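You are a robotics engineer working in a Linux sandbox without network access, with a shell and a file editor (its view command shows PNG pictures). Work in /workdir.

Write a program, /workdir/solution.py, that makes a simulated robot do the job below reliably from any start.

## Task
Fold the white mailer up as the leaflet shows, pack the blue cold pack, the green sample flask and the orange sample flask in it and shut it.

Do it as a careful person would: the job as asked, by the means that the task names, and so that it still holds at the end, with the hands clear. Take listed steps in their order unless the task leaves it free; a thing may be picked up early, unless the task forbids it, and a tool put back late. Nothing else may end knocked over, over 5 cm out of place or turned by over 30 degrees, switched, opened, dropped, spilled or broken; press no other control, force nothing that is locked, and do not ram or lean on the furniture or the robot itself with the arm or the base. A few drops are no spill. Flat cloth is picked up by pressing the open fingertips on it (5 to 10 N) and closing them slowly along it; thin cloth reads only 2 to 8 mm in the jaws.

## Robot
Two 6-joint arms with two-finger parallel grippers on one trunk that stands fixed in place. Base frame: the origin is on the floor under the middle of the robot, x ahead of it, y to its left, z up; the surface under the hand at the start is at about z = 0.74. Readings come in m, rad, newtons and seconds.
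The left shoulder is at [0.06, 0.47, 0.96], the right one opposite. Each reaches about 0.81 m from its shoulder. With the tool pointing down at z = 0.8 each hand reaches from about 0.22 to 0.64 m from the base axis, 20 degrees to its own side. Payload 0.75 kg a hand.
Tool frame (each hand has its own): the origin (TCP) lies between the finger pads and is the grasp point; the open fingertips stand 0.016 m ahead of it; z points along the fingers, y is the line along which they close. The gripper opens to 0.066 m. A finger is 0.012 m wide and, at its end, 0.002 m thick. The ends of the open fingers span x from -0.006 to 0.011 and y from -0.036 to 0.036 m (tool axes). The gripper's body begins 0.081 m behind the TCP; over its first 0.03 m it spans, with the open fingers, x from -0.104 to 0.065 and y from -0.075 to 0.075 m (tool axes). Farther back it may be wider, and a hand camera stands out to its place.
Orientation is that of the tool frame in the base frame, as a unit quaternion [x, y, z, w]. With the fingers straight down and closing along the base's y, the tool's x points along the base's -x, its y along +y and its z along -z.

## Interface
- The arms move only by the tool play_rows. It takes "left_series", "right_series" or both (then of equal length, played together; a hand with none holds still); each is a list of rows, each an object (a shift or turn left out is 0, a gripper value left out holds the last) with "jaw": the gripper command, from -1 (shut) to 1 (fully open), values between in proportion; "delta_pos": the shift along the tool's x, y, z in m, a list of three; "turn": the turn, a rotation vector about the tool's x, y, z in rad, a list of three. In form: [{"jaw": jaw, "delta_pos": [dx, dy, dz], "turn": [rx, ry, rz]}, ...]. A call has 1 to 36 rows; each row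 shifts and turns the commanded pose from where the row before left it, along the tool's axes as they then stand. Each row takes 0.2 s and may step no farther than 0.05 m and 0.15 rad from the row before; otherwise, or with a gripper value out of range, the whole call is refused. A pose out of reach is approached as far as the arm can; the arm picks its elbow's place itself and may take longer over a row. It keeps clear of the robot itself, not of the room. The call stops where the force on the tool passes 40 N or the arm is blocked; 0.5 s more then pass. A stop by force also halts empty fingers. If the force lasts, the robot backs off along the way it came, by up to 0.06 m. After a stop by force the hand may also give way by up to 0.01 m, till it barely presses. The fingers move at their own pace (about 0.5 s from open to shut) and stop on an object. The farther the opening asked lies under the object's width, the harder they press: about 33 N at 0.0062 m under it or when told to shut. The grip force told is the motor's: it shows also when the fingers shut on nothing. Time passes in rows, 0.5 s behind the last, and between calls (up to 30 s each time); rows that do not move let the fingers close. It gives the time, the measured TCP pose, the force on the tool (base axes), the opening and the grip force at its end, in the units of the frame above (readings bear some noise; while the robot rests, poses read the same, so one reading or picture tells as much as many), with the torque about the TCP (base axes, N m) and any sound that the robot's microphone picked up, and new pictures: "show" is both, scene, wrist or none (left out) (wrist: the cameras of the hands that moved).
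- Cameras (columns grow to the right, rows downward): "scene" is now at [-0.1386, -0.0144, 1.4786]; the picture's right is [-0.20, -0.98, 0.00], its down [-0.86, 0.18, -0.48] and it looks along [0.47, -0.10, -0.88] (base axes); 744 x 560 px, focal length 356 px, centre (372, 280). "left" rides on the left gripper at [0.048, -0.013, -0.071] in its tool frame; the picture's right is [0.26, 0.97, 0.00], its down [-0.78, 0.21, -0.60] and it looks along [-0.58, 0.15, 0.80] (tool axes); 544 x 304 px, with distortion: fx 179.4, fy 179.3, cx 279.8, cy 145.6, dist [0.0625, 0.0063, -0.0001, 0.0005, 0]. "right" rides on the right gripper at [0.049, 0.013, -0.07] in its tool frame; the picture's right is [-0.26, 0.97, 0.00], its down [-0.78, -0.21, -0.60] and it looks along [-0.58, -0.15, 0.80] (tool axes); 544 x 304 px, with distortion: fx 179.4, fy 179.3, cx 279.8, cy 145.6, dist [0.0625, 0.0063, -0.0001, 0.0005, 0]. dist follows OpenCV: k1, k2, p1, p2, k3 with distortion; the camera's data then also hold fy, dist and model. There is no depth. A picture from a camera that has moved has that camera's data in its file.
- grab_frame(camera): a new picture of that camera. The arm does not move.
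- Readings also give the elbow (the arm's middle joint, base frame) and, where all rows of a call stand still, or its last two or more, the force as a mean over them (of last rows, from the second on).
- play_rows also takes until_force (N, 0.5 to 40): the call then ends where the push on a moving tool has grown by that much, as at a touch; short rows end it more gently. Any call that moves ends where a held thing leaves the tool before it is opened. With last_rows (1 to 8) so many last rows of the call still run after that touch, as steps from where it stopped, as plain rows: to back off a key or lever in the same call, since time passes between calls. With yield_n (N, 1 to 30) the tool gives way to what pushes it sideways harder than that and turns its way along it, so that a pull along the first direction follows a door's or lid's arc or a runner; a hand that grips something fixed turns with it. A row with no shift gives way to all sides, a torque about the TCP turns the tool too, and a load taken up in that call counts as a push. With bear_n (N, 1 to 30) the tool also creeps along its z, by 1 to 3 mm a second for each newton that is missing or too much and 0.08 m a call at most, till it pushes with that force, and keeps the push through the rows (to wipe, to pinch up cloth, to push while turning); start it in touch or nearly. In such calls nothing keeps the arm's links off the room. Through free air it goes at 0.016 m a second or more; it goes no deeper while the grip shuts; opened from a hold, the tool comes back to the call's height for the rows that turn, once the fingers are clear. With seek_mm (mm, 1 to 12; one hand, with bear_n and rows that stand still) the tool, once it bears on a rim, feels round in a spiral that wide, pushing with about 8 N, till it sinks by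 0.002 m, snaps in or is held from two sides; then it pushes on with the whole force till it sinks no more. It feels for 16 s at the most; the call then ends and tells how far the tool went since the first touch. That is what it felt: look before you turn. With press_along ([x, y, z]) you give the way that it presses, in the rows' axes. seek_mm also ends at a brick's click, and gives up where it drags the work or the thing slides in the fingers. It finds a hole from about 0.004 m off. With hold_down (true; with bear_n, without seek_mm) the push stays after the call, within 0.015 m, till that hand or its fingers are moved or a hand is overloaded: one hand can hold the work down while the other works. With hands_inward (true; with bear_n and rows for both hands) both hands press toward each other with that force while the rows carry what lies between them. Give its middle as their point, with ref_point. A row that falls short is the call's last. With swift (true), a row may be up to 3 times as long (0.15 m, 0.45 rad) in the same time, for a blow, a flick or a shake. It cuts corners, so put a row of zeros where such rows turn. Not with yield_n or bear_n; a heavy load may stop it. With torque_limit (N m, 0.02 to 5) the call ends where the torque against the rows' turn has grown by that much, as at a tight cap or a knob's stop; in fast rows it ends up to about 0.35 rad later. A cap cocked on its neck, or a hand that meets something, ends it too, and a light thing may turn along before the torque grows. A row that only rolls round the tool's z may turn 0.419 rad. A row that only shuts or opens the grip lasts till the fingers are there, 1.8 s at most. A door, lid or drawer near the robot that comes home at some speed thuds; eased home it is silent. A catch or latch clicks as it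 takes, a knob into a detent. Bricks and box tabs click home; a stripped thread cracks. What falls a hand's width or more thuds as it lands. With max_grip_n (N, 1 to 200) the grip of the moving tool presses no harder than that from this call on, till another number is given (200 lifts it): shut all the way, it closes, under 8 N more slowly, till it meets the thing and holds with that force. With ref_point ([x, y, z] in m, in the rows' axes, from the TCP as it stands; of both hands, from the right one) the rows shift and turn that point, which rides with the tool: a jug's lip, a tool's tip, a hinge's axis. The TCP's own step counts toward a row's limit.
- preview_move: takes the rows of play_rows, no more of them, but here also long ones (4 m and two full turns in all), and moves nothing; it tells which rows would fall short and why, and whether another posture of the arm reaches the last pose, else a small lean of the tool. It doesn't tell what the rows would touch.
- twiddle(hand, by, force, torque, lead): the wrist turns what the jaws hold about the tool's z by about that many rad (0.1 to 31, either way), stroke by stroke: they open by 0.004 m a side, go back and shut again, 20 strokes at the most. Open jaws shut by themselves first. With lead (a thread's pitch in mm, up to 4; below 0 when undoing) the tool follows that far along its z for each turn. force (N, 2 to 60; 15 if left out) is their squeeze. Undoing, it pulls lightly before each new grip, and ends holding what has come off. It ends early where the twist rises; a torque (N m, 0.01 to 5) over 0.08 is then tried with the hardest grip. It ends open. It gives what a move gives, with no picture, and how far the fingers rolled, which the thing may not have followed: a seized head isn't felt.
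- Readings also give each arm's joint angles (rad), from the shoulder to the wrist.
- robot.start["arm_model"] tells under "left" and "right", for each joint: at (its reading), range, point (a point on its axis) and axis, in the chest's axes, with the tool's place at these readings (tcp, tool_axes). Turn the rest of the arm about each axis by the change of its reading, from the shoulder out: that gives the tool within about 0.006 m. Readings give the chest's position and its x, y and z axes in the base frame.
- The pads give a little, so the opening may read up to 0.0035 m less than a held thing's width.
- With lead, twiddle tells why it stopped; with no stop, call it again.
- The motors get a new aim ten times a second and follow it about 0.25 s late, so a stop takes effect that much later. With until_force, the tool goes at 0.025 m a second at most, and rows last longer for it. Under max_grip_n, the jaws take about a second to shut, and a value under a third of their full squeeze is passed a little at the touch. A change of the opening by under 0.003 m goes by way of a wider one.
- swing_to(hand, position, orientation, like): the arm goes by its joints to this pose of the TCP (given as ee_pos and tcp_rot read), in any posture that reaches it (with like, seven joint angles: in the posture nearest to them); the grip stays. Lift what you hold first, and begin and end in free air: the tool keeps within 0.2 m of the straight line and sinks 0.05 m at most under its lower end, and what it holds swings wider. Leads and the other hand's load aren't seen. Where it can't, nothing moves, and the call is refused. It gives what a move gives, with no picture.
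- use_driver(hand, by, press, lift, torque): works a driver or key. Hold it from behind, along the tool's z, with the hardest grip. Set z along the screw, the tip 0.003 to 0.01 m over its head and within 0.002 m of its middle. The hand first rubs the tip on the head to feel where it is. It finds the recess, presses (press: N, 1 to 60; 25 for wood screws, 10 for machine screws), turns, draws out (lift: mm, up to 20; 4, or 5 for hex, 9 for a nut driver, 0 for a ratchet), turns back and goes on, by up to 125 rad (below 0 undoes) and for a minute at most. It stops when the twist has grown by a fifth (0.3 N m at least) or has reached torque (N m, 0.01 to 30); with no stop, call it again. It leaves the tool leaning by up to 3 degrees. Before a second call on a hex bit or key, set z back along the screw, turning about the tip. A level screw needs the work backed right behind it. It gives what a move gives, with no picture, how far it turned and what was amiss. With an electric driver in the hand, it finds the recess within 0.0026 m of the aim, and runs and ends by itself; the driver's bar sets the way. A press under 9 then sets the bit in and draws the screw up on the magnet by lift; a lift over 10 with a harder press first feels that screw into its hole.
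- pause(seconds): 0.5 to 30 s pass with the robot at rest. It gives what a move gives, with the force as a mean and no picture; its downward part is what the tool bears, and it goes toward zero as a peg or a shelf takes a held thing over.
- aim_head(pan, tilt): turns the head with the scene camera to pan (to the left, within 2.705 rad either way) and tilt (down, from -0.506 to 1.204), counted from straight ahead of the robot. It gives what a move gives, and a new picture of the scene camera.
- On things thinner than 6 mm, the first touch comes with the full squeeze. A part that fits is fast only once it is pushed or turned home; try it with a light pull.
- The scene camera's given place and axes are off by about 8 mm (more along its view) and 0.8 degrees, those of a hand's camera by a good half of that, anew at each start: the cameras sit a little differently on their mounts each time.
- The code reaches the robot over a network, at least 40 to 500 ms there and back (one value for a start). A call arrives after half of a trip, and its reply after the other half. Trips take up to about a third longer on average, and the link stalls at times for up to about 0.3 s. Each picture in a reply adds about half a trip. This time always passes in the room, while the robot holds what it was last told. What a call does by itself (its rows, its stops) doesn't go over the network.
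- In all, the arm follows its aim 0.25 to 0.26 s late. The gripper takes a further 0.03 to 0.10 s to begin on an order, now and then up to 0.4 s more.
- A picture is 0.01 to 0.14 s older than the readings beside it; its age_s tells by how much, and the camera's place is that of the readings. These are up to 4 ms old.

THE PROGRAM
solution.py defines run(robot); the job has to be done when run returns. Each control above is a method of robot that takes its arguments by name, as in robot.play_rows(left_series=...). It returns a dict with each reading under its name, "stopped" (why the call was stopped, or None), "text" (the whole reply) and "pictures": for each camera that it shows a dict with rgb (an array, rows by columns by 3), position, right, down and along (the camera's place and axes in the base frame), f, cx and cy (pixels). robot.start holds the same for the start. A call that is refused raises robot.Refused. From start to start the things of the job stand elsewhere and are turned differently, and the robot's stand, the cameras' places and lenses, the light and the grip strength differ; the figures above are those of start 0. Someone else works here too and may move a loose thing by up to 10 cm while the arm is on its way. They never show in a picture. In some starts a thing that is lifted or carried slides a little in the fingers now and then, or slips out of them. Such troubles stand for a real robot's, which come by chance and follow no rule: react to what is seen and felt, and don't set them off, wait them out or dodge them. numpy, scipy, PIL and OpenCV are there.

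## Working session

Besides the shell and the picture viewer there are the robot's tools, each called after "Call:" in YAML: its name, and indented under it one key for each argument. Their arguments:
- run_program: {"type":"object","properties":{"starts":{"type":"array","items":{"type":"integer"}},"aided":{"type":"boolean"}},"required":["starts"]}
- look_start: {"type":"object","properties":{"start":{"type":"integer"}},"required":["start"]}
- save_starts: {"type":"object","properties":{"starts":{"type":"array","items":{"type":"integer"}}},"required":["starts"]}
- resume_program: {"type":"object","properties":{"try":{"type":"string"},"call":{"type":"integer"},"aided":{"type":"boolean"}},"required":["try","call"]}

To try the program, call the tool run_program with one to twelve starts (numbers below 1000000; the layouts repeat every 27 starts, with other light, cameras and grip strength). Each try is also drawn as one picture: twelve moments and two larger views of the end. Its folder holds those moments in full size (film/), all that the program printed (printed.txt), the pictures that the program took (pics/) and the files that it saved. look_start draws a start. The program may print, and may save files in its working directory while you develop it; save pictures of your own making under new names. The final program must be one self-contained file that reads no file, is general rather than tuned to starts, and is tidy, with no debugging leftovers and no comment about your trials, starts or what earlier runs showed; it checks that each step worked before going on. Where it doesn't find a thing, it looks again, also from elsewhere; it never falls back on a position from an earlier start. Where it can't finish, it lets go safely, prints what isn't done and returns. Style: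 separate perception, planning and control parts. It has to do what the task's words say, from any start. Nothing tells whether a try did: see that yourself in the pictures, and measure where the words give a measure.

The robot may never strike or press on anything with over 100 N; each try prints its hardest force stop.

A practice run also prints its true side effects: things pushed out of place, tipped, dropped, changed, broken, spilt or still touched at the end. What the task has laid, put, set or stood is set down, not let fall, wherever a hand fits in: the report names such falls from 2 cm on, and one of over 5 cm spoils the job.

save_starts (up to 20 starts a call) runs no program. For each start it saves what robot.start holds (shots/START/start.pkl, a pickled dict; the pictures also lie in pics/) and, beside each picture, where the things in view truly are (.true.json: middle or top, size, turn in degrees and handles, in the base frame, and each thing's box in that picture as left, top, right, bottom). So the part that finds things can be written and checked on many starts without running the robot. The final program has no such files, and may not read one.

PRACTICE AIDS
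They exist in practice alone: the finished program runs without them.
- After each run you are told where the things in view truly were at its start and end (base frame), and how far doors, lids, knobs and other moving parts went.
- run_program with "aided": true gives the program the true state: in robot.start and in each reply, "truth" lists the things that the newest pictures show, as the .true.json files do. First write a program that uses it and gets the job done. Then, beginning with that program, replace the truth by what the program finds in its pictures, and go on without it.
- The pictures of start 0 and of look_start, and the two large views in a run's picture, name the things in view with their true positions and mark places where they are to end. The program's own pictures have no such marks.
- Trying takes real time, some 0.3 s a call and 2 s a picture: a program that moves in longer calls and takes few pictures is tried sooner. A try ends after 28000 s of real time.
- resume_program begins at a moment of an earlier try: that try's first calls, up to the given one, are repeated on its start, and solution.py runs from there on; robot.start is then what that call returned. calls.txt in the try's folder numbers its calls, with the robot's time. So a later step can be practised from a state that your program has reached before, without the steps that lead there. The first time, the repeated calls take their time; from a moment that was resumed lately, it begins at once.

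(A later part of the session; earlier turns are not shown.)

```bash
cd /workdir; for r in 080 083 084 085; do echo == $r; awk '/^def run\(robot\)/{f=1} f' runs/${r}_start13/solution.py | cut -c1-260; grep -v "^   clear" runs/${r}_start13/log.txt | sed 's/ pl \[/ [/; s/  */ /g' | cut -c1-160; done
```

```text
== 080
def run(robot):
    job=begin(robot,'/workdir/runs/067_start13/ck165.pkl'); rig=job.rig; L,R=job.left,job.right; DRY='DRY' in globals()
    peek(job); right_back(job,L,1); checkpoint(job)
    roll_over(job,L,1); checkpoint(job); pl=job.place.copy()
    rep=reporter(job,L,('Lo','Lt','Li','F','B','lid'))
    L.wait(2,jaw=jaw_for(.025)).shift(.07*Z); rep('off',max_grip_n=200); st(job)
    at=lambda u,v,w,lean=10: roll_pose(pl,1,v,w,lean,0,180,u)
    L.line(at(-5,87,100),jaw=-1).line(at(-5,87,86),.05); rig.move(within=.002); rep('above')
    L.line(at(-5,87,78),.03); rep('touch')
    for P in (8,16):
        press(job,L,P); print([l for l in rig.reply['text'].split('\n') if ':' not in l or 'sound' in l]); rep(P)
    L.shift(O,push=O).shift(.03*Z); rep('off'); st(job); checkpoint(job)
#166 t0 grab scene base [0.313, -0.128, 0.741] yaw -2 tilt 0 | F=91 B=81 LFe=88 LBe=84 RBe=-25 Lo=66 Lt=3 Li=23 Ro=1 Lw=12 
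#168 (100, 152, 100) [ 318.2 -126.5 -2.1] tip [ 97.2 152.8 100.5] goal [100. 152. 100.] Lo=54.2 Lt=2.6 Li=23.2 LFe=87.5 LBe=80.4 F=90.5 B=80.6 lid=None Lw=12.0 
#170 (100, 110, 112) [ 318.2 -126.5 -2.1] tip [ 99.5 113.1 112.7] goal [100. 110. 112.] Lo=73.9 Lt=3.2 Li=23.5 LFe=88.6 LBe=85.4 F=90.5 B=79.2 lid=-5.1 Lw=12.0 
#172 (53, 110, 112) [ 316.7 -125.7 -1.4] tip [ 62.2 113.1 113.9] goal [ 56. 108.5 112. ] Lo=72.3 Lt=4.6 Li=26.4 LFe=88.6 LBe=87.7 F=90.7 B=None lid=-4.7 Lw=11.2
#174 (44, 110, 112) [ 315.4 -124.9 -0.5] tip [ 60.1 113.2 115.5] goal [ 49.9 107.2 112. ] Lo=72.2 Lt=4.5 Li=26.2 LFe=88.8 LBe=87.8 F=91.5 B=None lid=-4.0 Lw=9.5
#176 (66, 156, 98) [ 315.4 -124.9 -0.5] tip [ 71.1 152.5 99.8] goal [ 73.3 152.5 98. ] Lo=52.9 Lt=3.1 Li=23.8 LFe=87.5 LBe=85.8 F=90.7 B=88.5 lid=None Lw=8.8 F 
#178 (0, 156, 92) [ 315.4 -124.9 -0.5] tip [ 39.7 154. 94.5] goal [ 40.3 153.4 92. ] Lo=52.6 Lt=2.4 Li=23.0 LFe=87.5 LBe=85.6 F=90.7 B=88.2 lid=None Lw=8.8 F [ 
== checkpoint 178 
#180 (94, 88) [ 315.6 -124.7 -0.7] tip [-9.8 95.5 90.7] goal [-10.6 93.8 88. ] Lo=87.4 Lt=2.7 Li=23.0 F=90.7 B=87.7 F [-5. 11. 2.] w30
#182 (80, 87) [ 316.2 -125.1 -0.8] tip [-10. 86. 88.8] goal [-11.3 80.1 87. ] Lo=90.3 Lt=14.9 Li=35.1 F=90.6 B=87.7 F [-6. 16. 3.] w33
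#184 (72, 80) [ 316.4 -125.3 -1.1] tip [-8.3 76.2 84.5] goal [-11.8 72.3 80. ] Lo=90.3 Lt=40.4 Li=35.7 F=90.6 B=None F [-4. 13. 5.] w36
#186 (62, 68) [ 316.4 -125.5 -1.2] tip [-8.1 63.8 74.3] goal [-11.8 62.4 68. ] Lo=90.3 Lt=65.5 Li=37.2 F=90.6 B=87.6 F [-4. 11. 3.] w42
#188 (50, 44) [ 316.4 -125.3 -1.1] tip [-9.8 50. 48.3] goal [-11.5 50.3 44. ] Lo=88.2 Lt=91.5 Li=37.3 F=90.6 B=87.6 F [-6. 13. 3.] w50
#190 (54, 20) [ 316.4 -125.3 -1.1] tip [-12.4 52.3 24.9] goal [-11.6 54.3 20. ] Lo=89.0 Lt=97.8 Li=49.2 F=90.6 B=87.6 F [-6. 14. 3.] w46
== checkpoint 190 
#192 (68, 26) [ 316.6 -125.7 -1.4] tip [-13.9 66.9 24. ] goal [-12.3 68.6 26. ] Lo=90.0 Lt=98.6 Li=62.8 F=90.5 B=87.6 F [ 8. -18. -4.] w29
#194 (78, 34) [ 315.4 -123.7 -0.5] tip [-14.8 74.2 27.4] goal [-10. 76.8 34. ] Lo=89.2 Lt=81.9 Li=86.6 F=90.5 B=87.6 F [ 8. -21. -8.] w20
#196 (85, 40) [ 314.4 -122.3 0.1] tip [-14.3 82.1 32.3] goal [-8.1 82.5 40. ] Lo=90.0 Lt=69.3 Li=110.7 F=90.4 B=86.7 F [ 1. -8. -5.] w12
== checkpoint 196 
#198 off [ 314.4 -122.3 0.1] tip [ -9.8 90.5 106.5] goal [ -8.1 88.5 110. ] Lo=89.9 Lt=69.3 Li=109.5 F=90.4 B=86.7 lid=-4.9 F [-0. -0. -6.] w25
 base [0.309, -0.124, 0.741] yaw 0 tilt 0 | F=90 B=87 LFe=90 LBe=90 Lo=90 Lt=69 Li=110 Ro=0 lid=-5 Lw=9
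#201 above [ 314.4 -122.3 0.1] tip [-6.1 88.2 84.8] goal [-5. 87. 86.] Lo=89.9 Lt=69.3 Li=109.5 F=90.4 B=86.7 lid=-4.9 F [-6. 10. 1.] w0
#203 touch [ 314.4 -122.3 0.1] tip [-5. 86.5 79.2] goal [-5. 87. 78.] Lo=89.9 Lt=69.3 Li=109.4 F=90.4 B=86.7 lid=-4.9 F [ 1. -2. 3.] w0
[]
#205 8 [ 314.4 -122.3 0.1] tip [-4.9 86.5 78.7] goal [-5. 87. 78.] Lo=89.9 Lt=69.5 Li=109.2 F=90.3 B=86.7 lid=-4.9 F [ 0. -3. 9.] w0
[]
#208 16 [ 314.4 -122.3 0.1] tip [-4.7 86.6 78.6] goal [-5. 87. 78.] Lo=89.8 Lt=69.7 Li=109.0 F=90.3 B=86.7 lid=-4.9 F [-1. -3. 14.] w0
#210 off [ 314.4 -122.3 0.1] tip [ -5.7 88.5 103.2] goal [ -5. 87. 108.] Lo=89.9 Lt=69.5 Li=109.2 F=90.3 B=86.7 lid=-4.9 F [ 0. -0. -5.] w0
 base [0.309, -0.124, 0.741] yaw 0 tilt 0 | F=90 B=87 LFe=90 LBe=90 Lo=90 Lt=70 Li=109 Ro=0 lid=-5 Lw=9
== checkpoint 210 
== 083
def run(robot):
    job=begin(robot,'/workdir/runs/080_start13/ck196.pkl'); rig=job.rig; L,R=job.left,job.right; DRY='DRY' in globals()
    peek(job); pl=job.place.copy(); s=1
    rep=reporter(job,L,('Lo','Lt','Li','F','B'))
    def tab():
        A=ang(job)
        if 'Lt' in A and 'Li' in A and 'Lo' in A: print('      tab',chain(93,(75,7,76),(A['Lo'],A['Lt'],A['Li'])).round(2).tolist(),L.width*1e3,rig.reply['left_gripper_force'],inb(job,carry(L.pose,pad(L,1))))
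    def go(v,w,lean,width,speed=.04,**k):
        L.line(roll_pose(pl,s,v,w,lean,width,180,-10),speed,jaw=jaw_for(width*MM),**k); rep((v,w),TIP+s*Y*width*MM/2); tab()
    go(74,32,-4,60)
    L.wait(6,jaw=-1); rep('push',max_grip_n=2); tab()
    L.wait(6,jaw=-1); rep('push',max_grip_n=3); tab()
    L.shift(-.01*Z,speed=.015); rep('down'); tab()
    L.shift(-.01*Z,speed=.015); rep('down'); tab()
    L.wait(2,jaw=1).shift(.09*Z); rep('off',max_grip_n=200); tab(); pl=job.place.copy()
    at=lambda u,v,w,lean=10: roll_pose(pl,1,v,w,lean,0,180,u)
    L.line(at(-5,88,100),jaw=-1).line(at(-5,88,86),.05); rig.move(within=.002); rep('above')
    L.line(at(-5,88,77),.03); rep('touch'); tab()
    for P in (8,16,24):
        press(job,L,P); print([l for l in rig.reply['text'].split('\n') if ':' not in l or 'sound' in l]); rep(P); tab()
    L.shift(O,push=O).shift(.03*Z); rep('off'); tab(); st(job); checkpoint(job)
#197 t0 grab scene base [0.309, -0.124, 0.741] yaw 0 tilt 0 | F=90 B=87 RBe=-26 Lo=90 Lt=69 Li=110 Ro=0 lid=-5 Rw=-1 
#199 (74, 32) [ 314.4 -122.3 0.1] tip [-10.7 73.5 33.9] goal [-10. 74. 32.] Lo=89.9 Lt=69.3 Li=109.6 F=90.4 B=86.7 F [ 2. -5. 0.] w60
 tab [85.0, 3.0] 59.6 0.0 [-10.7 73.7 33.9]
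#201 push [ 313.2 -121.3 1. ] tip [-10.7 102.2 34.5] goal [ -7.1 103.1 34.1] Lo=89.9 Lt=69.1 Li=109.9 F=90.4 B=86.7 F [-5. 8. -1.] w35
 tab [85.14, 3.02] 35.1 1.4 [-11. 84.7 33.3]
#203 push [ 313.2 -121.1 1. ] tip [-11.3 100. 33.7] goal [ -7.1 102.9 34.1] Lo=89.8 Lt=75.4 Li=104.8 F=90.3 B=86.7 F [ 1. -4. -1.] w29
 tab [86.49, 2.29] 29.1 2.4 [-11.6 85.5 32.8]
#205 down [ 313.2 -120.7 1.2] tip [-10.7 97.5 28.2] goal [ -6.9 102.5 24.1] Lo=89.8 Lt=78.9 Li=101.4 F=90.3 B=86.7 F [-5. 9. 3.] w24
 tab [86.53, 1.87] 24.400000000000002 2.3 [-10.9 85.3 27.5]
#207 down [ 312.4 -120.3 1.2] tip [-10.8 94.5 20. ] goal [ -5.9 102.1 14.1] Lo=89.7 Lt=80.7 Li=99.5 F=90.3 B=86.7 F [ 1. -4. 4.] w18 heard: click, click
 tab [86.36, 1.67] 18.4 2.0 [-11.1 85.3 19.6]
#209 off [ 312.4 -120.3 1.2] tip [-11.3 101.2 100.7] goal [ -5.9 102.1 104.1] Lo=89.7 Lt=80.7 Li=98.7 F=90.3 B=86.7 F [-2. -1. -6.] w66
 tab [85.3, 1.68] 66.0 0.1 [-12. 68.3 98.3]
#212 above [ 312.4 -120.3 1.2] tip [-5.1 88.3 86.2] goal [-5. 88. 86.] Lo=89.7 Lt=80.7 Li=98.7 F=90.3 B=86.7 F [-4. 5. 1.] w0
#214 touch [ 312.4 -120.3 1.2] tip [-4.5 87.1 78.5] goal [-5. 88. 77.] Lo=89.7 Lt=80.7 Li=98.7 F=90.3 B=86.7 F [ 0. -1. 3.] w0
 tab [85.3, 1.68] 0.0 25.4 [-4.5 87.1 78.5]
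[]
#216 8 [ 312.4 -120.3 1.2] tip [-4.8 87.4 77.8] goal [-5. 88. 77.] Lo=89.7 Lt=80.7 Li=98.7 F=90.3 B=86.7 F [-4. 6. 6.] w0
 tab [85.3, 1.68] 0.0 25.5 [-4.8 87.4 77.8]
[]
#218 16 [ 312.4 -120.3 1.2] tip [-4.8 87.5 77.7] goal [-5. 88. 77.] Lo=89.7 Lt=80.7 Li=98.7 F=90.3 B=86.7 F [ 1. -4. 14.] w0
 tab [85.3, 1.68] 0.0 25.6 [-4.8 87.5 77.7]
[]
#222 24 [ 312.4 -120.3 1.2] tip [-4.6 87.9 77.3] goal [-5. 88. 77.] Lo=89.6 Lt=85.9 Li=93.5 F=90.3 B=86.7 F [-1. -2. 23.] w0
 tab [85.22, 1.06] 0.0 26.0 [-4.6 87.9 77.3]
#224 off [ 312.4 -120.3 1.2] tip [ -4.8 89.3 103.6] goal [ -5. 88. 107.] Lo=89.6 Lt=86.7 Li=92.7 F=90.3 B=86.7 F [-0. -1. -5.] w0
 tab [85.21, 0.96] 0.0 25.4 [ -4.8 89.3 103.6]
 base [0.307, -0.122, 0.741] yaw 1 tilt 0 | F=90 B=87 RBe=-26 Lo=90 Lt=87 Li=93 lid=-5 Lw=9 Rw=-1
== checkpoint 224 
== 084
def run(robot):
    job=begin(robot,'/workdir/runs/083_start13/ck224.pkl'); rig=job.rig; L,R=job.left,job.right; DRY='DRY' in globals()
    peek(job); rep=reporter(job,L,('Lo','Lt','Li','F','B'))
    L.line(wall_hold(job.place,w=100),jaw=jaw_for(.04)).line(wall_hold(job.place),.08); rig.move(within=.002)
    L.wait(3,jaw=-1); rep('pinch',max_grip_n=20)
    R.shift(O,push=O).wait(1,jaw=jaw_for(.025)).shift(-.06*R.goal[:3,2]).shift(np.array([0,-.1,.03]),jaw=-1); rep('R off')
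    L.line(shifted(wall_hold(S4),.002*Z),.08).line(wall_hold(S4),push=-5*Z); rep('moved'); st(job)
    if DRY: job.place=S4
    checkpoint(job)
    right_ears(job,R); checkpoint(job)
    right_raise(job,R,L); checkpoint(job)
    roll_over(job,R,-1); seat(job,R,-1); checkpoint(job)
#225 t0 grab scene base [0.307, -0.122, 0.741] yaw 1 tilt 0 | F=90 B=87 RBe=-26 Lo=90 Lt=87 Li=93 lid=-5 Lw=9 Rw=-1 
#231 pinch [ 313.4 -120.9 0.7] tip [-11.1 89.4 50.1] goal [-13.9 90. 48. ] Lo=90.0 Lt=86.6 Li=93.7 F=90.3 B=86.7 F [ 3. -2. 1.] w9
#233 R off [ 313.4 -122.1 0.8] tip [-10.6 90.4 51. ] goal [-13.7 91.2 48. ] Lo=89.7 Lt=86.6 Li=93.7 F=86.3 B=86.7 F [ 1. -2. 0.] w9
#235 moved [342.3 -63.6 2.5] tip [-10.4 90. 49.9] goal [-9.9 92.9 48. ] Lo=89.7 Lt=86.6 Li=93.7 F=86.2 B=86.7 F [ 4. -11. 4.] w9
 base [0.337, -0.065, 0.742] yaw 2 tilt 0 | F=86 B=87 Lo=90 Lt=87 Li=94 lid=-5 Lw=9 Rw=-1
== checkpoint 235 
#237 start [341.9 -62.2 2.2] tip [ 100.1 -122.2 24.5] goal [ 96.2 -114.7 27. ] RBe=-27.9 RFe=None F=85.1 B=87.1 lid=-5.2 Rw=-0.9 F [-4. -5. 6.] w0
#239 20 [341.9 -62.2 2.2] tip [ 51.8 -135.6 24.3] goal [ 50.1 -133.2 27. ] RBe=18.6 RFe=0.3 F=84.0 B=87.2 lid=None Rw=-0.9 F [ 8. 0. -5.] w0
#241 100 [342.1 -62.2 2.2] tip [ 19.2 -92.8 24.1] goal [ 16.5 -88.8 27. ] RBe=92.2 RFe=0.3 F=83.9 B=87.2 lid=None Rw=-0.9 F [ 2. -1. 3.] w0
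#243 130 [345.1 -60.8 3.5] tip [ 20.9 -72.5 23.6] goal [ 18.8 -69.2 27. ] RBe=120.4 RFe=0.3 F=83.9 B=87.2 lid=None Rw=-0.9 F [ 2. -0. 4.] w40
#245 153 [347.9 -57.4 3.5] tip [ 30.5 -68. 23.7] goal [ 28.2 -60.4 27. ] RBe=134.2 RFe=-1.1 F=83.9 B=87.2 lid=None Rw=-0.9 F [ -6. -11. 10.] w58
#247 rest [348.3 -57.2 3.8] tip [ 3. -175.5 64.8] goal [ 1.4 -175.4 67. ] RBe=70.1 RFe=-1.1 F=83.9 B=87.1 lid=None Rw=-0.9 F [ 6. 2. -7.] w0
 base [0.343, -0.059, 0.741] yaw 4 tilt 0 | F=84 B=87 RFe=-1 RBe=70 Lo=90 Lt=87 Li=94 Lw=9 Rw=-1
#249 start [348.3 -57.2 3.8] tip [ -86.6 -125.4 25.6] goal [ -87.8 -122.4 27. ] RFe=-1.1 F=83.9 B=87.1 lid=-5.2 F [-2. -4. 4.] w0
#251 90 [349.3 -57.4 4.4] tip [-17.9 -98.4 23.4] goal [-17.9 -94.6 27. ] RFe=87.9 F=83.9 B=87.1 lid=None F [-5. -4. 4.] w0
#253 158 [347.7 -57.8 3.5] tip [-32.8 -58.1 22.3] goal [-37.3 -51.7 27. ] RFe=150.6 F=83.8 B=87.1 lid=-5.2 F [ 7. 3. -5.] w0
#255 rest [347.3 -57.8 3.2] tip [ -9.7 -164.2 65.4] goal [ -9.9 -162.8 67. ] RFe=78.5 F=83.8 B=87.1 lid=None F [ 6. 3. -5.] w0
 base [0.342, -0.06, 0.741] yaw 3 tilt 0 | F=84 B=87 RFe=78 RBe=70 Lo=90 Lt=87 Li=94 Lw=9 Rw=-1
== checkpoint 255 
#257 (275, 16) [345.3 -59.8 3.3] tip [ -7.7 -272.3 16.6] goal [ -8. -273.1 16. ] Ro=-0.0 Rt=0.1 Ri=0.0 RFe=78.4 RBe=70.1 F=83.8 B=87.1 F [-5. 1. 4.] w0
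#259 (228, 16) [347.3 -56.4 3.1] tip [ -6.5 -235.6 14.6] goal [ -9.6 -229.4 16. ] Ro=1.7 Rt=0.4 Ri=0.2 RFe=78.4 RBe=70.1 F=83.8 B=87.1 F [ 2. -6. -3.] w0
#261 (218, 36) [347.5 -56.6 2.7] tip [ -6.8 -221.9 35.3] goal [ -8.4 -219.3 36. ] Ro=15.8 Rt=10.2 Ri=9.3 RFe=78.4 RBe=70.1 F=83.8 B=87.1 F [ 5. 0. -8.] w0
#263 (197, 61) [347.3 -56.8 2.5] tip [ -5.7 -201.3 60.4] goal [ -7.6 -198. 61.5] Ro=20.2 Rt=22.9 Ri=14.6 RFe=78.4 RBe=70.8 F=83.8 B=85.8 F [-0. -3. -6.] w0
#265 (165, 87) [347.3 -56.8 2.5] tip [ -6.6 -169.8 84.9] goal [ -8. -166.1 87.3] Ro=27.7 Rt=45.2 Ri=13.4 RFe=78.4 RBe=72.4 F=83.8 B=83.8 F [-0. -3. -5.] w0
#267 (127, 95) [347.3 -57. 2.5] tip [ -7.4 -132. 93.3] goal [ -8.5 -128.1 95.5] Ro=28.5 Rt=79.9 Ri=11.0 RFe=78.4 RBe=72.9 F=83.8 B=83.8 F [ 0. -3. -5.] w0
== checkpoint 267 
#269 (94, 88) [347.3 -57. 2.5] tip [ -8.3 -97.9 85.5] goal [-10. -94. 88.] Ro=19.2 Rt=102.6 Ri=8.5 F=83.8 B=83.8 F [-5. -7. 1.] w30
#271 (80, 87) [347.3 -57.2 2.7] tip [ -9.6 -84. 82.9] goal [-10.2 -79.8 87. ] Ro=22.0 Rt=109.0 Ri=8.2 F=83.8 B=83.8 F [-4. -5. 3.] w34
#273 (72, 80) [347.5 -57.2 2.9] tip [-10.7 -76.3 77.5] goal [-10.6 -71.7 80. ] Ro=21.7 Rt=114.8 Ri=8.2 F=83.8 B=83.8 F [-8. -9. 6.] w36
#275 (62, 68) [348.1 -57.2 2.9] tip [-10.3 -67.6 63.8] goal [-11.2 -61.7 68. ] Ro=16.4 Rt=128.1 Ri=7.9 F=83.8 B=83.8 F [-5. -8. 3.] w42
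#277 (50, 44) [348.1 -57.2 2.9] tip [ -9.6 -56.8 39.6] goal [-11.1 -49.7 44. ] Ro=8.0 Rt=145.4 Ri=8.0 F=83.8 B=83.8 F [-6. -9. 3.] w50
#279 (54, 20) [348.1 -57.2 2.9] tip [ -8.8 -58.4 17.6] goal [-11.1 -53.7 20. ] Ro=0.9 Rt=157.7 Ri=8.4 F=83.8 B=83.8 F [-6. -8. 5.] w46
== checkpoint 279 
#281 (68, 26) [348.1 -57.4 2.9] tip [-10.8 -70.4 21.4] goal [-11.2 -67.5 26. ] Ro=2.3 Rt=154.6 Ri=7.0 F=83.8 B=83.9 F [ 6. 8. -3.] w40
#283 (74, 32) [348.1 -57.8 3. ] tip [-10.6 -77.5 27.7] goal [-11.4 -73.1 32. ] Ro=2.0 Rt=139.6 Ri=4.9 F=83.8 B=83.9 F [ 1. -1. -5.] w50
#285 open [348.3 -58. 3.1] tip [ -11.1 -104.6 30.5] goal [ -10.4 -101.7 34.1] Ro=2.6 Rt=134.7 Ri=3.8 F=83.8 B=83.9 F [ 3. 6. -5.] w60
#287 push [348.3 -58.2 3.1] tip [ -9.5 -108.6 30.9] goal [ -10.4 -101.5 34.1] Ro=0.6 Rt=143.2 Ri=4.6 F=83.8 B=83.9 F [ 3. 4. -2.] w25
#289 down [348.3 -58.2 3.1] tip [ -8.1 -101.4 20.4] goal [ -10.4 -101.5 14.1] Ro=-0.1 Rt=155.3 Ri=4.5 F=86.3 B=83.9 F [-4. -1. 18.] w28
#291 off [348.3 -58.2 3.1] tip [ -9.8 -106.4 99. ] goal [ -10.4 -101.5 104.1] Ro=8.7 Rt=90.5 Ri=1.5 F=85.4 B=83.9 F [-1. 0. -5.] w45
#299 pressed [348.3 -58.6 3.2] tip [ -20. -101.6 46.2] goal [ -5.2 -88.1 77. ] Ro=8.7 Rt=90.2 Ri=1.5 F=84.0 B=83.9 F [0. 1. 3.] w0
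#301 off [348.3 -58.6 3.2] tip [ -5.1 -88.3 106.5] goal [ -5.2 -88.1 107. ] Ro=8.7 Rt=90.2 Ri=1.5 F=84.0 B=83.9 F [ 1. -0. -5.] w0
 base [0.343, -0.06, 0.741] yaw 3 tilt 0 | F=84 B=84 RFe=61 RBe=70 Lo=90 Lt=86 Li=94 Ro=9 Rt=90 Ri=2 lid=-5 Lw=9
== checkpoint 301 
== 085
def run(robot):
    job=begin(robot,'/workdir/runs/084_start13/ck235.pkl'); rig=job.rig; L,R=job.left,job.right; DRY='DRY' in globals()
    peek(job); rep=reporter(job,L,('Lo','Lt','Li','F','B'))
    L.line(shifted(wall_hold(S5),.002*Z),.08,push=O).line(wall_hold(S5),push=-5*Z); rep('moved'); st(job)
    if DRY: job.place=S5
    right_ears(job,R); checkpoint(job)
    right_raise(job,R,L); checkpoint(job)
    if DRY: job.place=S4
    roll_over(job,R,-1); seat(job,R,-1); checkpoint(job)
#236 t0 grab scene base [0.337, -0.065, 0.742] yaw 2 tilt 0 | F=86 B=87 LBe=90 Lo=90 Lt=87 Li=94 lid=-5 Lw=9 
#238 moved [345.7 -71. 17.7] tip [-11. 90.1 50.1] goal [-12.9 90.6 48. ] Lo=89.7 Lt=86.6 Li=93.7 F=85.0 B=86.7 F [-6. 11. 6.] w9
 base [0.34, -0.073, 0.741] yaw 18 tilt 0 | F=85 B=87 LBe=90 Lo=90 Lt=87 Li=94 lid=-5 flap=0
#240 start [345.3 -70.8 17.6] tip [ 98.7 -125. 25.8] goal [ 95.7 -114. 29. ] RBe=-29.1 F=83.9 B=86.8 lid=-5.0 F [-7. -4. 5.] w0
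#242 20 [345.3 -71. 17.5] tip [ 48.3 -132.4 23.4] goal [ 49.8 -132.1 29. ] RBe=23.3 F=83.9 B=86.8 lid=None F [10. 3. -6.] w0
#244 100 [345.3 -71. 17.5] tip [ 15.4 -91.6 30.8] goal [ 16.4 -87.5 37. ] RBe=93.6 F=83.9 B=86.8 lid=None F [ 9. 1. -7.] w0
#246 160 [346.3 -70.8 18.3] tip [ 37.2 -54.4 32.8] goal [ 38.4 -51.7 37. ] RBe=153.7 F=83.9 B=86.8 lid=-5.0 F [-1. -1. 4.] w0
#248 rest [346.3 -70.8 18.3] tip [ 7.9 -159.8 70.7] goal [ 9.4 -159.3 74.3] RBe=80.4 F=83.9 B=86.8 lid=None F [-1. 1. -5.] w0
 base [0.341, -0.073, 0.741] yaw 18 tilt 0 | F=84 B=87 LBe=90 RBe=80 Lo=90 Lt=87 Li=94 Rw=-1
#250 start [346.3 -71.2 18.1] tip [ -87.9 -124.3 28.3] goal [ -87.2 -122.3 29. ] RFe=0.3 F=83.9 B=86.8 lid=-5.0 F [-4. -2. 4.] w0
#252 90 [347.7 -70.8 19.2] tip [-20.6 -98.8 25.9] goal [-18.9 -94.3 29. ] RFe=86.3 F=83.9 B=86.8 lid=None F [-5. -5. 4.] w0
#254 158 [346.3 -71.8 18.3] tip [-34.6 -58. 25.5] goal [-37.9 -51.1 29. ] RFe=153.8 F=83.8 B=86.8 lid=-5.0 F [ 9. 2. -5.] w0
#256 rest [346.1 -72.2 17.9] tip [ -11.7 -164.2 67.1] goal [ -10.8 -162.1 69. ] RFe=79.8 F=83.8 B=86.8 lid=None F [ 6. 3. -6.] w0
 base [0.341, -0.074, 0.741] yaw 18 tilt 0 | F=84 B=87 RFe=80 LBe=90 RBe=80 Lo=90 Lt=87 Li=94 Rw=-1
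== checkpoint 256 
#258 (275, 130) [345.3 -61. 3.3] tip [ -11.8 -273.1 131.2] goal [ -11.6 -273.9 130. ] Ro=0.0 Rt=0.1 Ri=0.0 RFe=79.8 RBe=None F=83.8 B=86.8 F [ 7. 1. -3.] w0
#260 (275, 16) [345.5 -60.8 3.5] tip [ -14. -272.6 18. ] goal [ -12.8 -274. 16. ] Ro=0.0 Rt=0.1 Ri=0.0 RFe=79.8 RBe=None F=83.8 B=86.8 F [-4. 0. 5.] w0
#262 (228, 16) [346.5 -59.2 3.4] tip [ -13.4 -230.3 15. ] goal [ -13. -228.6 16. ] Ro=2.9 Rt=2.0 Ri=1.9 RFe=79.7 RBe=None F=83.8 B=86.8 F [ 4. -1. -4.] w0
#264 (215, 36) [347.9 -57.8 3.5] tip [ -14.5 -218.8 36.5] goal [ -14.8 -216.9 36. ] Ro=18.0 Rt=10.3 Ri=9.6 RFe=79.7 RBe=None F=83.8 B=86.8 F [ 6. -1. -8.] w0
#266 (185, 52) [348.1 -57.8 3.5] tip [ -9.5 -187.7 51.4] goal [ -10.2 -185. 52. ] Ro=34.4 Rt=9.9 Ri=9.1 RFe=79.7 RBe=80.4 F=83.8 B=86.8 F [-1. -4. -6.] w0
#268 (160, 54) [348.1 -57.4 3.5] tip [ -9.3 -163.4 54.6] goal [ -10.2 -160.4 54. ] Ro=39.9 Rt=16.5 Ri=13.4 RFe=79.7 RBe=81.9 F=83.8 B=86.7 F [-0. -3. -5.] w0
#270 (141, 55) [348.3 -57.3 3.8] tip [ -10.4 -145. 53.6] goal [ -11.2 -141.6 55. ] Ro=52.5 Rt=13.4 Ri=10.5 RFe=82.2 RBe=84.4 F=83.8 B=None F [-0. -2. -4.] w0
#272 (123, 67) [348. -57.3 3.5] tip [ -9.5 -127.8 63.8] goal [ -10.3 -123.9 66.8] Ro=66.9 Rt=10.2 Ri=7.6 RFe=85.4 RBe=86.6 F=83.8 B=None F [ 1. -2. -5.] w0
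#274 (106, 74) [348.1 -57.6 3.5] tip [ -9.4 -110.4 70.4] goal [ -10.2 -106. 74.4] Ro=80.2 Rt=6.6 Ri=5.3 RFe=87.8 RBe=88.3 F=83.8 B=86.7 F [-1. -2. -7.] w0
== checkpoint 274 
#276 (94, 88) [348. -57.9 3.4] tip [ -8.8 -98.1 84.5] goal [ -9.9 -93.8 88. ] Ro=88.5 Rt=8.2 Ri=5.6 F=83.8 B=None F [-5. -7. 2.] w30
#278 (80, 87) [348.8 -57.3 3.5] tip [ -6.5 -92.3 83.4] goal [-10.8 -80.2 87. ] Ro=90.8 Rt=18.3 Ri=6.3 F=83.8 B=None F [ -7. -14. 6.] w33
#280 (72, 80) [349.3 -57.3 3.8] tip [ -6. -84.3 77.7] goal [-11.6 -72.2 80. ] Ro=91.1 Rt=75.5 Ri=7.9 F=83.8 B=None F [ -7. -14. 8.] w35
#282 (62, 68) [355. -52.3 4.7] tip [ -7.1 -71.9 72.6] goal [-18.7 -66.5 68. ] Ro=90.9 Rt=85.5 Ri=18.1 F=83.9 B=None F [-2. -7. 10.] w42
#284 (50, 44) [353.3 -55.4 4.4] tip [-16. -52.5 42.2] goal [-16.2 -51.6 44. ] Ro=88.4 Rt=90.9 Ri=43.6 F=84.0 B=86.5 F [-5. -5. 4.] w50
#286 (54, 20) [353.3 -56. 4.4] tip [-15.6 -57.1 17.7] goal [-16.2 -55. 20. ] Ro=89.0 Rt=90.6 Ri=62.4 F=84.0 B=86.5 F [-4. -6. 4.] w46
== checkpoint 286 
#288 (68, 26) [350.1 -60. 4. ] tip [-14.6 -65. 21.4] goal [-12.5 -65.4 26. ] Ro=89.0 Rt=90.2 Ri=68.6 F=84.0 B=86.5 F [ 5. 9. -4.] w41
#290 (74, 32) [349.3 -60.2 3.8] tip [-13.5 -72. 27.5] goal [-11.5 -71.3 32. ] Ro=89.1 Rt=90.0 Ri=73.3 F=84.0 B=86.5 F [ 0. 0. -6.] w50
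#292 open [349.3 -60.2 3.8] tip [ -13. -101.6 30.6] goal [ -10. -101.9 34.1] Ro=89.1 Rt=89.7 Ri=72.7 F=84.0 B=86.5 F [ 4. 8. -4.] w60
#294 push [347.3 -65. 4.4] tip [-13.1 -93.1 32.1] goal [ -8.7 -97.2 34.1] Ro=89.2 Rt=88.5 Ri=77.4 F=84.0 B=86.5 F [ 3. 10. -3.] w38
#296 down [347.3 -64.4 4.4] tip [-10.3 -90.1 17.3] goal [ -8.7 -97.8 14.1] Ro=89.2 Rt=88.3 Ri=77.6 F=84.0 B=86.5 F [-2. 3. 8.] w38
#298 off [344.6 -65.3 3.5] tip [ -5.9 -100.6 99. ] goal [ -4.4 -97.2 104.1] Ro=54.8 Rt=54.8 Ri=47.0 F=83.9 B=None F [-0. 1. -5.] w45
#305 pressed [344.3 -63.9 3.2] tip [ -2.4 -88.1 78. ] goal [ -4.3 -90. 77. ] Ro=49.8 Rt=60.6 Ri=55.3 F=83.9 B=None F [ 3. 2. 21.] w0
#307 off [344.3 -63.9 3.2] tip [ -4.8 -89. 107. ] goal [ -4.3 -90. 107. ] Ro=49.7 Rt=52.7 Ri=45.7 F=83.8 B=None F [ 0. -1. -5.] w0
 base [0.339, -0.066, 0.741] yaw 3 tilt 0 | F=84 RFe=82 LBe=90 RBe=84 Lo=90 Lt=86 Li=94 Ro=50 Rt=53 Ri=46 lid=-5 Lw=9
== checkpoint 307 
```

```bash
cd /workdir; for r in 087 091 096; do echo == $r; awk '/^def run\(robot\)/{f=1} f' runs/${r}_start13/solution.py | cut -c1-260 | head -8; grep -v "^   clear" runs/${r}_start13/log.txt | sed 's/ pl \[/ [/; s/  */ /g' | cut -c1-160; done
```

```text
== 087
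def run(robot):
    job=begin(robot,'/workdir/runs/085_start13/ck286.pkl'); rig=job.rig; L,R=job.left,job.right; DRY='DRY' in globals()
    peek(job); seat(job,R,-1); checkpoint(job)
    L.shift(O,push=O).wait(1,jaw=jaw_for(.03)).shift(.1*Z).swing(REST['left'],jaw=1); R.swing(REST['right'],jaw=1); rig.move(); peek(job); st(job); checkpoint(job)
#287 t0 grab scene base [0.348, -0.058, 0.741] yaw 4 tilt 0 | F=84 B=86 Lo=90 Lt=86 Li=94 Ro=89 Rt=91 Ri=62 lid=-5 Lw=9 Rw=-1 flap=0 
#289 open [353.3 -57.4 4.4] tip [-12.4 -98.8 13.7] goal [ -9.9 -99.6 16.6] Ro=89.3 Rt=90.7 Ri=73.6 F=84.0 B=86.5 F [-1. 3. 3.] w61
#291 push [348.3 -65. 5.1] tip [-11.2 -86.5 13.4] goal [ -5.5 -92.3 16.6] Ro=89.3 Rt=75.7 Ri=95.9 F=84.0 B=86.5 F [-1. 6. 2.] w19
#293 up [348.3 -68. 5. ] tip [-11.4 -89.1 30.9] goal [ -5. -89.3 38.6] Ro=90.0 Rt=69.9 Ri=110.1 F=84.0 B=86.5 F [-1. 4. -9.] w9
#295 down [350.3 -63.8 5.6] tip [-11.1 -91.1 15.5] goal [ -8.3 -93.3 16.6] Ro=90.0 Rt=74.4 Ri=105.8 F=83.9 B=86.5 F [-2. 2. 5.] w8
#297 up [349.3 -67.8 5.1] tip [-11.2 -88.9 31.1] goal [ -6.3 -89.4 38.6] Ro=89.9 Rt=72.5 Ri=107.6 F=83.9 B=86.5 F [ 2. 5. -10.] w8
#299 down [350.1 -64. 5.6] tip [-11.2 -91. 15.2] goal [ -8.1 -93.1 16.6] Ro=90.0 Rt=76.5 Ri=103.8 F=83.9 B=86.5 F [-4. 0. 5.] w8
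#301 up [349.3 -67.8 5.1] tip [-11.2 -88.9 30.7] goal [ -6.3 -89.5 38.6] Ro=89.9 Rt=73.5 Ri=106.6 F=83.9 B=86.5 F [ 1. 7. -9.] w8
#303 down [349.3 -64. 5.6] tip [-10.8 -91. 14.4] goal [ -7.3 -93.2 16.6] Ro=90.1 Rt=77.8 Ri=102.4 F=83.9 B=86.5 F [-5. -1. 5.] w8
#305 off [347.7 -63.2 4.8] tip [ -4. -97.7 101.2] goal [ -4.5 -94.2 106.6] Ro=89.7 Rt=77.8 Ri=101.5 F=83.8 B=86.5 F [ 1. 0. -5.] w45
#312 pressed [347.3 -63. 4.4] tip [ -4.7 -87.7 76.7] goal [ -4.1 -88.8 77. ] Ro=90.2 Rt=84.8 Ri=94.6 F=83.8 B=86.5 F [-1. 0. 21.] w0
#314 off [347.3 -63. 4.4] tip [ -5. -89. 106.1] goal [ -4.1 -88.8 107. ] Ro=89.6 Rt=84.9 Ri=94.5 F=83.8 B=86.5 F [-0. 1. -5.] w0
 base [0.342, -0.065, 0.741] yaw 4 tilt 0 | F=84 B=86 Lo=90 Lt=85 Li=95 Ro=90 Rt=85 Ri=94 lid=-5 Lw=9 flap=0
== checkpoint 314 
 base [0.341, -0.064, 0.741] yaw 4 tilt 0 | Lo=90 Lt=84 Li=95 Rt=85 lid=-5 Lw=9 Rw=-1 flap=0
== checkpoint 316 
== 091
def run(robot):
    job=begin(robot,'/workdir/runs/087_start13/ck316.pkl'); rig=job.rig; L,R=job.left,job.right; DRY='DRY' in globals(); refresh(job,387)
    job.folds=dict(B=86,F=84,lid=-5,Lo=90,Lt=85,Li=95,Ro=90,Rt=85,Ri=95,LFe=90,RFe=90,LBe=90,RBe=90)
    if DRY: job.place=np.array([.34,-.28,0])
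    peek(job); st(job); P=np.array([.335,-.09,0])
    pack(job,R,'orange',20,20); peek(job,'right'); [item(job,n) for n in ('cold','green','orange')]
    take_wall(job,R,-1); slide_box(job,R,-1,P); R.shift(O,push=-4*Z); rig.play(); checkpoint(job)
    do_wing(job,L,1); checkpoint(job)
#388 t497 paus 
#389 t0 grab scene base [0.335, -0.279, 0.741] yaw 0 tilt 0 | F=84 B=86 RFe=90 Lt=84 Ro=90 Rt=84 Ri=95 lid=-5 Lw=9 Rw=-1 flap=0 
 base [0.335, -0.279, 0.741] yaw 0 tilt 0 | F=84 B=86 RFe=90 Lt=84 Ro=90 Rt=84 Ri=95 lid=-5 Lw=9 Rw=-1 flap=0
 orange [0.54, -0.388, 0.749] -125.0 0
{np.float64(-124.91264238892032): np.float64(41.33911812214139), np.float64(55.08735761107968): np.float64(44.673254044367376)}
#392 over [ 340.7 -277.7 0.1] tip [ 201.5 -108.2 109.6] goal [ 205. -108.5 110. ] F [ 0. -0. 4.] w66
 orange [0.54, -0.388, 0.749] -125.0 0
#398 down [ 340.7 -277.7 0.1] tip [ 204.3 -109.5 7.5] goal [ 205. -108.5 5. ] F [-3. -0. 3.] w66
#400 grip [ 340.7 -277.7 0.1] tip [ 203.1 -109.6 6.2] goal [ 205. -108.5 5. ] F [-6. -2. 3.] w44
#402 up [ 340.7 -277.7 0.1] tip [ 204.2 -109.2 253.6] goal [ 205. -108.5 260. ] F [ 1. 1. -4.] w44
#405 over box [ 340.7 -277.5 -0.5] tip [ 1.7 19.7 115.1] goal [ 1. 19.8 115. ] F [-6. -3. 1.] w44
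#407 set [ 340.9 -277.6 -0.3] tip [ 3.3 20.1 25.6] goal [ 0.8 19.9 24. ] F [1. 0. 3.] w44
#409 out [ 340.7 -277.5 -0.5] tip [-18. 20.6 141. ] goal [-20. 19.6 140. ] F [ 7. 4. -1.] w51
 orange [0.338, -0.259, 0.769] -1.0 0
 cold [0.337, -0.244, 0.751] 2.0 0
 green [0.342, -0.309, 0.752] 0.0 0
 orange [0.338, -0.259, 0.769] -1.0 0
#412 held [ 341.6 -275.7 -0.5] tip [-12.6 -90. 46.8] goal [-12.9 -91.3 48. ] F [2. 1. 1.] w9
#414 slid [336.4 -92.2 0.1] tip [-12.5 -89.8 49.4] goal [-13.5 -87.2 50. ] F [-3. -7. 2.] w9
== checkpoint 415 
#417 (-30, 130) [336.4 -91.2 0.1] tip [ 99.8 127.6 126.8] goal [101.4 129. 126.3] Lw=9.1 lid=-5.0 B=86.5 F=83.7 flap=None F [-9. 7. 2.] w0
#419 (22, 121) [336.4 -91.2 0.1] tip [ 56.2 124. 132.4] goal [ 49.9 120. 134. ] Lw=26.2 lid=None B=86.5 F=83.7 flap=None F [11. -5. -4.] w10
#421 (42, 88) [333.4 -91.3 1.2] tip [ 47.4 95.8 136.5] goal [ 34.8 86.4 137. ] Lw=30.7 lid=5.7 B=90.2 F=83.7 flap=None F [-7. 11. 2.] w66
#423 (34, 48) [332.4 -92.3 1.2] tip [ 59.9 57.4 136. ] goal [ 42.9 47.2 135.8] Lw=20.7 lid=6.6 B=90.9 F=83.7 flap=0.5 F [-7. 10. 2.] w66
#425 (1.5, 46) [332.3 -92. 1.4] tip [ 78.8 45.6 130.6] goal [ 75.3 44. 131. ] Lw=19.9 lid=1.0 B=90.9 F=83.7 flap=0.5 F [1. 2. 2.] w5
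#427 (1.5, 46) [332.3 -91.8 1.4] tip [ 79.1 45.2 130.3] goal [ 75.3 43.8 131. ] Lw=19.9 lid=1.0 B=90.9 F=83.7 flap=0.5 F [ 2. -2. 1.] w0
#429 (40, 55) [323.4 -88.6 5.5] tip [ 59.4 50.1 134.1] goal [ 49.8 46.9 136.7] Lw=19.9 lid=6.2 B=91.0 F=83.7 flap=0.5 F [12. -9. -4.] w66
#431 (42, 150) [326.4 -88.6 3.6] tip [ 50.5 143.4 136.5] goal [ 49.1 143.5 137. ] Lw=19.9 lid=1.5 B=91.0 F=83.7 flap=None F [ 9. -7. -4.] w66
 base [0.321, -0.09, 0.742] yaw 3 tilt 0 | F=84 B=91 RFe=90 LBe=90 Lt=84 Ro=90 Rt=84 Ri=96 lid=2 Lw=20 Rw=-1
== checkpoint 431 
== 096
def run(robot):
    job=begin(robot,'/workdir/runs/091_start13/ck415.pkl'); rig=job.rig; L,R=job.left,job.right; DRY='DRY' in globals()
    job.folds=dict(B=86,F=84,lid=-5,Lo=90,Lt=85,Li=95,Ro=90,Rt=85,Ri=95,LFe=90,RFe=90,LBe=90,RBe=90)
    peek(job); slide_box(job,R,-1,np.array([.36,-.08,0])); leave_wall(job,R); R.swing(HP(job,20,-200,190,120,20,90)); hold_lid(job,R,-1)
    L.swing(shifted(wing_pose(M(job),1,-30,185,0),.03*Z),jaw=-1); do_wing(job,L,1)
    R.wait(1,jaw=jaw_for(.03)).shift(-.09*R.goal[:3,2]).line(wing_pose(M(job),-1,0,200,0,90)); do_wing(job,R,-1)
    leave_wing(job,R,-1); R.shift(.09*Z-.03*Y); rig.move(); leave_wing(job,L,1); L.shift(.04*Y); hold_ridge(job,L); checkpoint(job)
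    crease_flap(job,R); checkpoint(job); tuck(job,R,L)
#416 t0 grab scene base [0.331, -0.093, 0.742] yaw 0 tilt 0 | F=84 B=86 LFe=90 RFe=90 Lt=84 Li=95 Ro=90 Rt=84 Ri=96 lid=-5 Rw=-1 
#418 slid [357.3 -81.2 0.9] tip [-12.4 -90.7 46.4] goal [-10.7 -88.1 50. ] F [-6. -5. 2.] w9
#420 left [357.4 -81.2 1.2] tip [ -9.8 -88.3 129.1] goal [-11.2 -88.1 130. ] F [-1. -0. -6.] w40
#422 around [357.4 -81.2 1.2] tip [ 70.3 -70.5 135.6] goal [ 71. -70. 135.9] Lw=9.1 Rw=-0.8 lid=-5.0 B=86.5 F [-7. -3. 2.] w50
#424 lid held [357.4 -81.2 1.2] tip [ 71.8 -70.1 135.8] goal [ 71. -70. 135.9] Lw=9.1 Rw=-0.8 lid=-4.8 B=86.5 F [-4. -3. 2.] w2
#426 (-30, 130) [358.1 -80.9 1. ] tip [ 97.8 130.1 121.3] goal [ 99.3 130.1 121.5] Lw=9.1 lid=-4.8 B=86.5 F=None flap=0.5 F [-9. 6. 3.] w0
#428 (24, 121) [356.7 -81.2 1.6] tip [ 54.4 124.6 127.6] goal [ 48.7 120.6 129.3] Lw=28.7 lid=-4.7 B=None F=None flap=0.5 F [10. -4. -5.] w10
#430 (45, 88) [352.4 -82.2 3.2] tip [ 36.7 91.8 132.3] goal [ 34.4 87.8 132.3] Lw=81.9 lid=-5.2 B=None F=None flap=0.5 F [-9. 8. 2.] w66
#432 (35, 48) [353.3 -81.3 2.4] tip [ 42.4 49.5 129.7] goal [ 41.3 47.2 130.9] Lw=143.6 lid=-5.2 B=86.5 F=None flap=0.5 F [-10. 10. 2.] w66
#434 (1.5, 44) [358.2 -79.9 1.1] tip [ 66.6 40.7 124.8] goal [ 68.4 42.8 126.1] Lw=172.0 lid=-4.7 B=86.5 F=None flap=0.5 F [0. 1. 1.] w8
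#436 (1.5, 44) [358.2 -79.9 1.1] tip [ 66.7 40.7 124.8] goal [ 68.4 42.8 126.1] Lw=172.0 lid=-4.7 B=86.5 F=None flap=0.5 F [-2. 1. 2.] w8
#438 (-30, 130) [358.1 -80.2 1. ] tip [ 99.2 -127.3 121.7] goal [ 100.7 -129.5 121.6] Rw=-0.8 lid=-4.9 B=86.5 F=None flap=0.5 F [-8. -2. 3.] w0
#440 (24, 121) [357.3 -80.1 0.8] tip [ 52.3 -123. 128.8] goal [ 48.5 -120.5 129.3] Rw=31.3 lid=-5.0 B=86.5 F=None flap=0.5 F [10. 0. -4.] w10
#442 (45, 88) [355.3 -78.1 -0.4] tip [ 34.2 -91.3 132.3] goal [ 31.4 -89.1 132.3] Rw=82.3 lid=-6.2 B=86.5 F=None flap=0.5 F [-8. -6. 2.] w66
#444 (35, 48) [359.4 -79.3 1.2] tip [ 34.5 -49.1 130.4] goal [ 34.8 -48.7 130.8] Rw=135.0 lid=-6.1 B=86.5 F=None flap=0.5 F [-7. -5. 2.] w66
#446 (1.5, 44) [359.8 -81.1 2.5] tip [ 69.1 -45.5 124.8] goal [ 66.7 -44.4 126.1] Rw=172.0 lid=-5.8 B=86.5 F=None flap=0.5 F [-1. -3. 2.] w7
#448 (1.5, 44) [359.3 -81.1 2.7] tip [ 69.3 -45.6 124.8] goal [ 67. -44.6 126.1] Rw=172.0 lid=-5.8 B=86.5 F=None flap=0.5 F [-1. -3. 1.] w7
#450 left [360.4 -80.8 2.6] tip [ 59.5 -148. 128. ] goal [ 59.1 -150.1 127.6] Lw=172.0 Rw=96.9 lid=-5.8 B=86.5 F=None flap=0.5 F [ 7. 3. -6.] w66
 base [0.355, -0.083, 0.741] yaw 2 tilt 0 | B=86 LBe=90 Lo=90 Lt=84 Li=95 Ro=90 Rt=83 lid=-6 Lw=172 Rw=97 flap=0
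#453 left [360.4 -81.2 2. ] tip [ 59.5 149.7 128.5] goal [ 58.3 150.9 127.6] Lw=103.6 Rw=96.8 lid=-6.5 B=86.5 F=None flap=0.5 F [ 8. -6. -6.] w66
 base [0.355, -0.083, 0.741] yaw 2 tilt 0 | B=86 LFe=90 LBe=90 Lo=90 Lt=84 Li=95 Rt=83 lid=-6 Lw=104 Rw=97 flap=0
#458 ridge [360.2 -81.2 2.3] tip [-2.5 92.4 77.2] goal [-4.4 90.1 77. ] Lt=84.4 Lw=103.5 lid=-6.5 F [ 0. 0. 18.] w66
 tips [-35.5 90.3 78.4] [30.1 87.9 80.5] goal w [79.3 79.3] F [ 0. 0. 18.] T [-27. 51. 22.] push [ 0. 0. -14.] w65.7
== checkpoint 458 
#460 around [360.2 -81.2 2.3] tip [ 88.3 -24.9 221.3] goal [ 89.3 -25. 222.1] flap=0.5 lid=-6.5 B=86.5 F=83.6 F [-14. -11. -4.] w50
#462 pinched [360.2 -81.2 2.3] tip [ 89.3 -24.3 220.4] goal [ 89.3 -25. 222.1] flap=0.4 lid=-7.1 B=86.5 F=83.6 F [-9. -8. 0.] w2
#464 40 [360.2 -81.2 2.3] tip [ 69.6 -26.2 216.9] goal [ 67.1 -25. 218.2] flap=37.6 lid=-6.8 B=86.4 F=83.6 F [ 7. 9. -1.] w2
#466 80 [360.4 -80.9 2.5] tip [ 56.4 -28.3 200.9] goal [ 52.3 -25.5 200.9] flap=78.9 lid=-7.4 B=86.4 F=83.6 F [-0. 1. 2.] w2
#468 112 [360.3 -81.1 2.4] tip [ 57.7 -28.4 182.6] goal [ 51.2 -25.2 182.8] flap=113.1 lid=-9.1 B=None F=83.6 F [-6. -4. 4.] w2
#470 back [361.2 -80.7 2.8] tip [ 58.1 -27.5 209.6] goal [ 57.8 -26. 211.7] flap=None lid=-5.8 B=86.3 F=83.6 F [ 0. 0. -0.] w2
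#472 off [361.2 -80.7 2.8] tip [ 20.8 -25.7 245.6] goal [ 19.2 -25.7 246.5] flap=None lid=-5.8 B=86.3 F=83.6 F [ 5. 8. -1.] w30
== checkpoint 472 
#474 above [360.9 -80.7 2.7] tip [ 81. -31.6 252.8] goal [ 79.1 -29.9 254.4] flap=57.6 lid=-5.8 B=86.3 F=83.6 Lw=103.5 Rw=96.8 F [-12. -11. -5.] w66
#476 (-9.5, 58) [360.9 -80.7 2.7] tip [ 81.2 -30.9 221.1] goal [ 79.1 -29.9 224.4] flap=57.9 lid=-5.8 B=86.3 F=83.6 Lw=103.4 Rw=96.8 F [13. 13. 4.] w66
 want [ 46. 224. 112. 224.] got [ 48. 221. 114. 221.] width 66
#478 (12, 68) [360.6 -80.7 2.6] tip [ 28.9 -31.9 194.9] goal [ 23.7 -29.9 196.7] flap=71.5 lid=12.5 B=86.3 F=83.6 Lw=103.4 Rw=96.8 F [11. 9. 2.] w66
 want [-10. 200. 56. 194.] got [ -4. 198. 62. 192.] width 66
#480 (28, 78) [360.3 -80.4 2.5] tip [ -1.4 -31.7 163.4] goal [ -6. -30.3 161.5] flap=85.3 lid=None B=88.2 F=83.6 Lw=103.4 Rw=96.8 F [9. 8. 4.] w66
 want [-40. 166. 26. 157.] got [-34. 167. 31. 159.] width 66
#482 (40, 90) [360.3 -80.7 2.5] tip [-14.9 -30.5 141.3] goal [-18.3 -30.1 137.9] flap=95.5 lid=34.1 B=89.5 F=83.6 Lw=None Rw=None F [6. 7. 3.] w60
 want [-49. 135. 10. 141.] got [-45. 138. 15. 144.] width 60
#484 (46, 106) [360.3 -80.8 2.5] tip [-19.1 -29. 125.8] goal [-18.7 -30. 124.5] flap=109.7 lid=None B=None F=83.6 Lw=None Rw=None F [4. 8. 1.] w52
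 want [-44. 115. 5. 134.] got [-43. 116. 5. 135.] width 52
#486 (56, 108) [360.4 -80.3 2.7] tip [-24. -30.4 109.5] goal [-25.2 -30.5 109.1] flap=114.1 lid=51.0 B=None F=83.6 Lw=None Rw=None F [-0. 0. 4.] w52
 want [-48. 95. -4. 123.] got [-46. 95. -2. 124.] width 51
#487 t632 play R2 tip [ 331. -111.5 90. ] err [-0.8 0.7 0.1] 0.4d F [-1. -1. -0.] w 51.3 je [ 5 4 -5 3 9 -3] lag [ 0 6 11 -5 -7 7] stopped in row 2 (right hand)
#490 (68, 108) [361.4 -80.3 2.7] tip [-32.7 -29.7 88.7] goal [-31. -30.5 89.9] flap=108.9 lid=66.6 B=None F=83.6 Lw=None Rw=None F [0. 4. 2.] w51
 want [-49. 72. -13. 108.] got [-51. 71. -15. 107.] width 51
== checkpoint 490 
#492 open [359.5 -81.4 1.5] tip [-37.8 -30.6 96. ] goal [-42.8 -30.4 93.1] flap=101.0 lid=62.2 B=None F=83.5 Lw=None Rw=None F [ 1. 0. -4.] w66
 want [-75. 79. -15. 107.] got [-68. 82. -8. 110.] width 66
#494 80 [356.4 -83.3 0.7] tip [-50.9 -29.7 99.9] goal [-54. -29.6 98.9] flap=98.6 lid=74.8 B=None F=83.5 Lw=None Rw=None F [-3. -5. 2.] w66
 want [-93. 104. -27. 94.] got [-83. 104. -18. 95.] width 66
#496 90 [356.4 -83.3 0.7] tip [-53.4 -29.5 83.8] goal [-55.7 -29.7 83. ] flap=91.9 lid=86.7 B=None F=83.5 Lw=None Rw=None F [0. 1. 6.] w65
 want [-94. 88. -29. 78.] got [-86. 88. -21. 79.] width 66
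#499 pressed [356.4 -83.3 0.7] tip [-54.2 -31.5 77.2] goal [-55.7 -29.7 83. ] flap=88.1 lid=91.5 B=None F=83.5 Lw=None Rw=None F [ 1. 2. 11.] w65
#501 off [356.4 -83.3 0.8] tip [-57.6 -30.6 139.3] goal [-55.8 -29.6 143. ] flap=88.1 lid=91.4 B=None F=83.5 Lw=None Rw=None F [ 1. -0. -4.] w66
#503 later [356.4 -83.3 0.8] tip [-57.6 -30.6 139.3] goal [-55.8 -29.6 143. ] flap=88.1 lid=91.4 B=None F=83.5 Lw=None Rw=None F [ 1. -0. -4.] w66
 base [0.351, -0.085, 0.741] yaw 1 tilt 0 | F=84 LFe=90 RFe=90 LBe=90 Lo=90 Lt=84 Li=95 Rt=83 Ri=96 lid=91 flap=88
```

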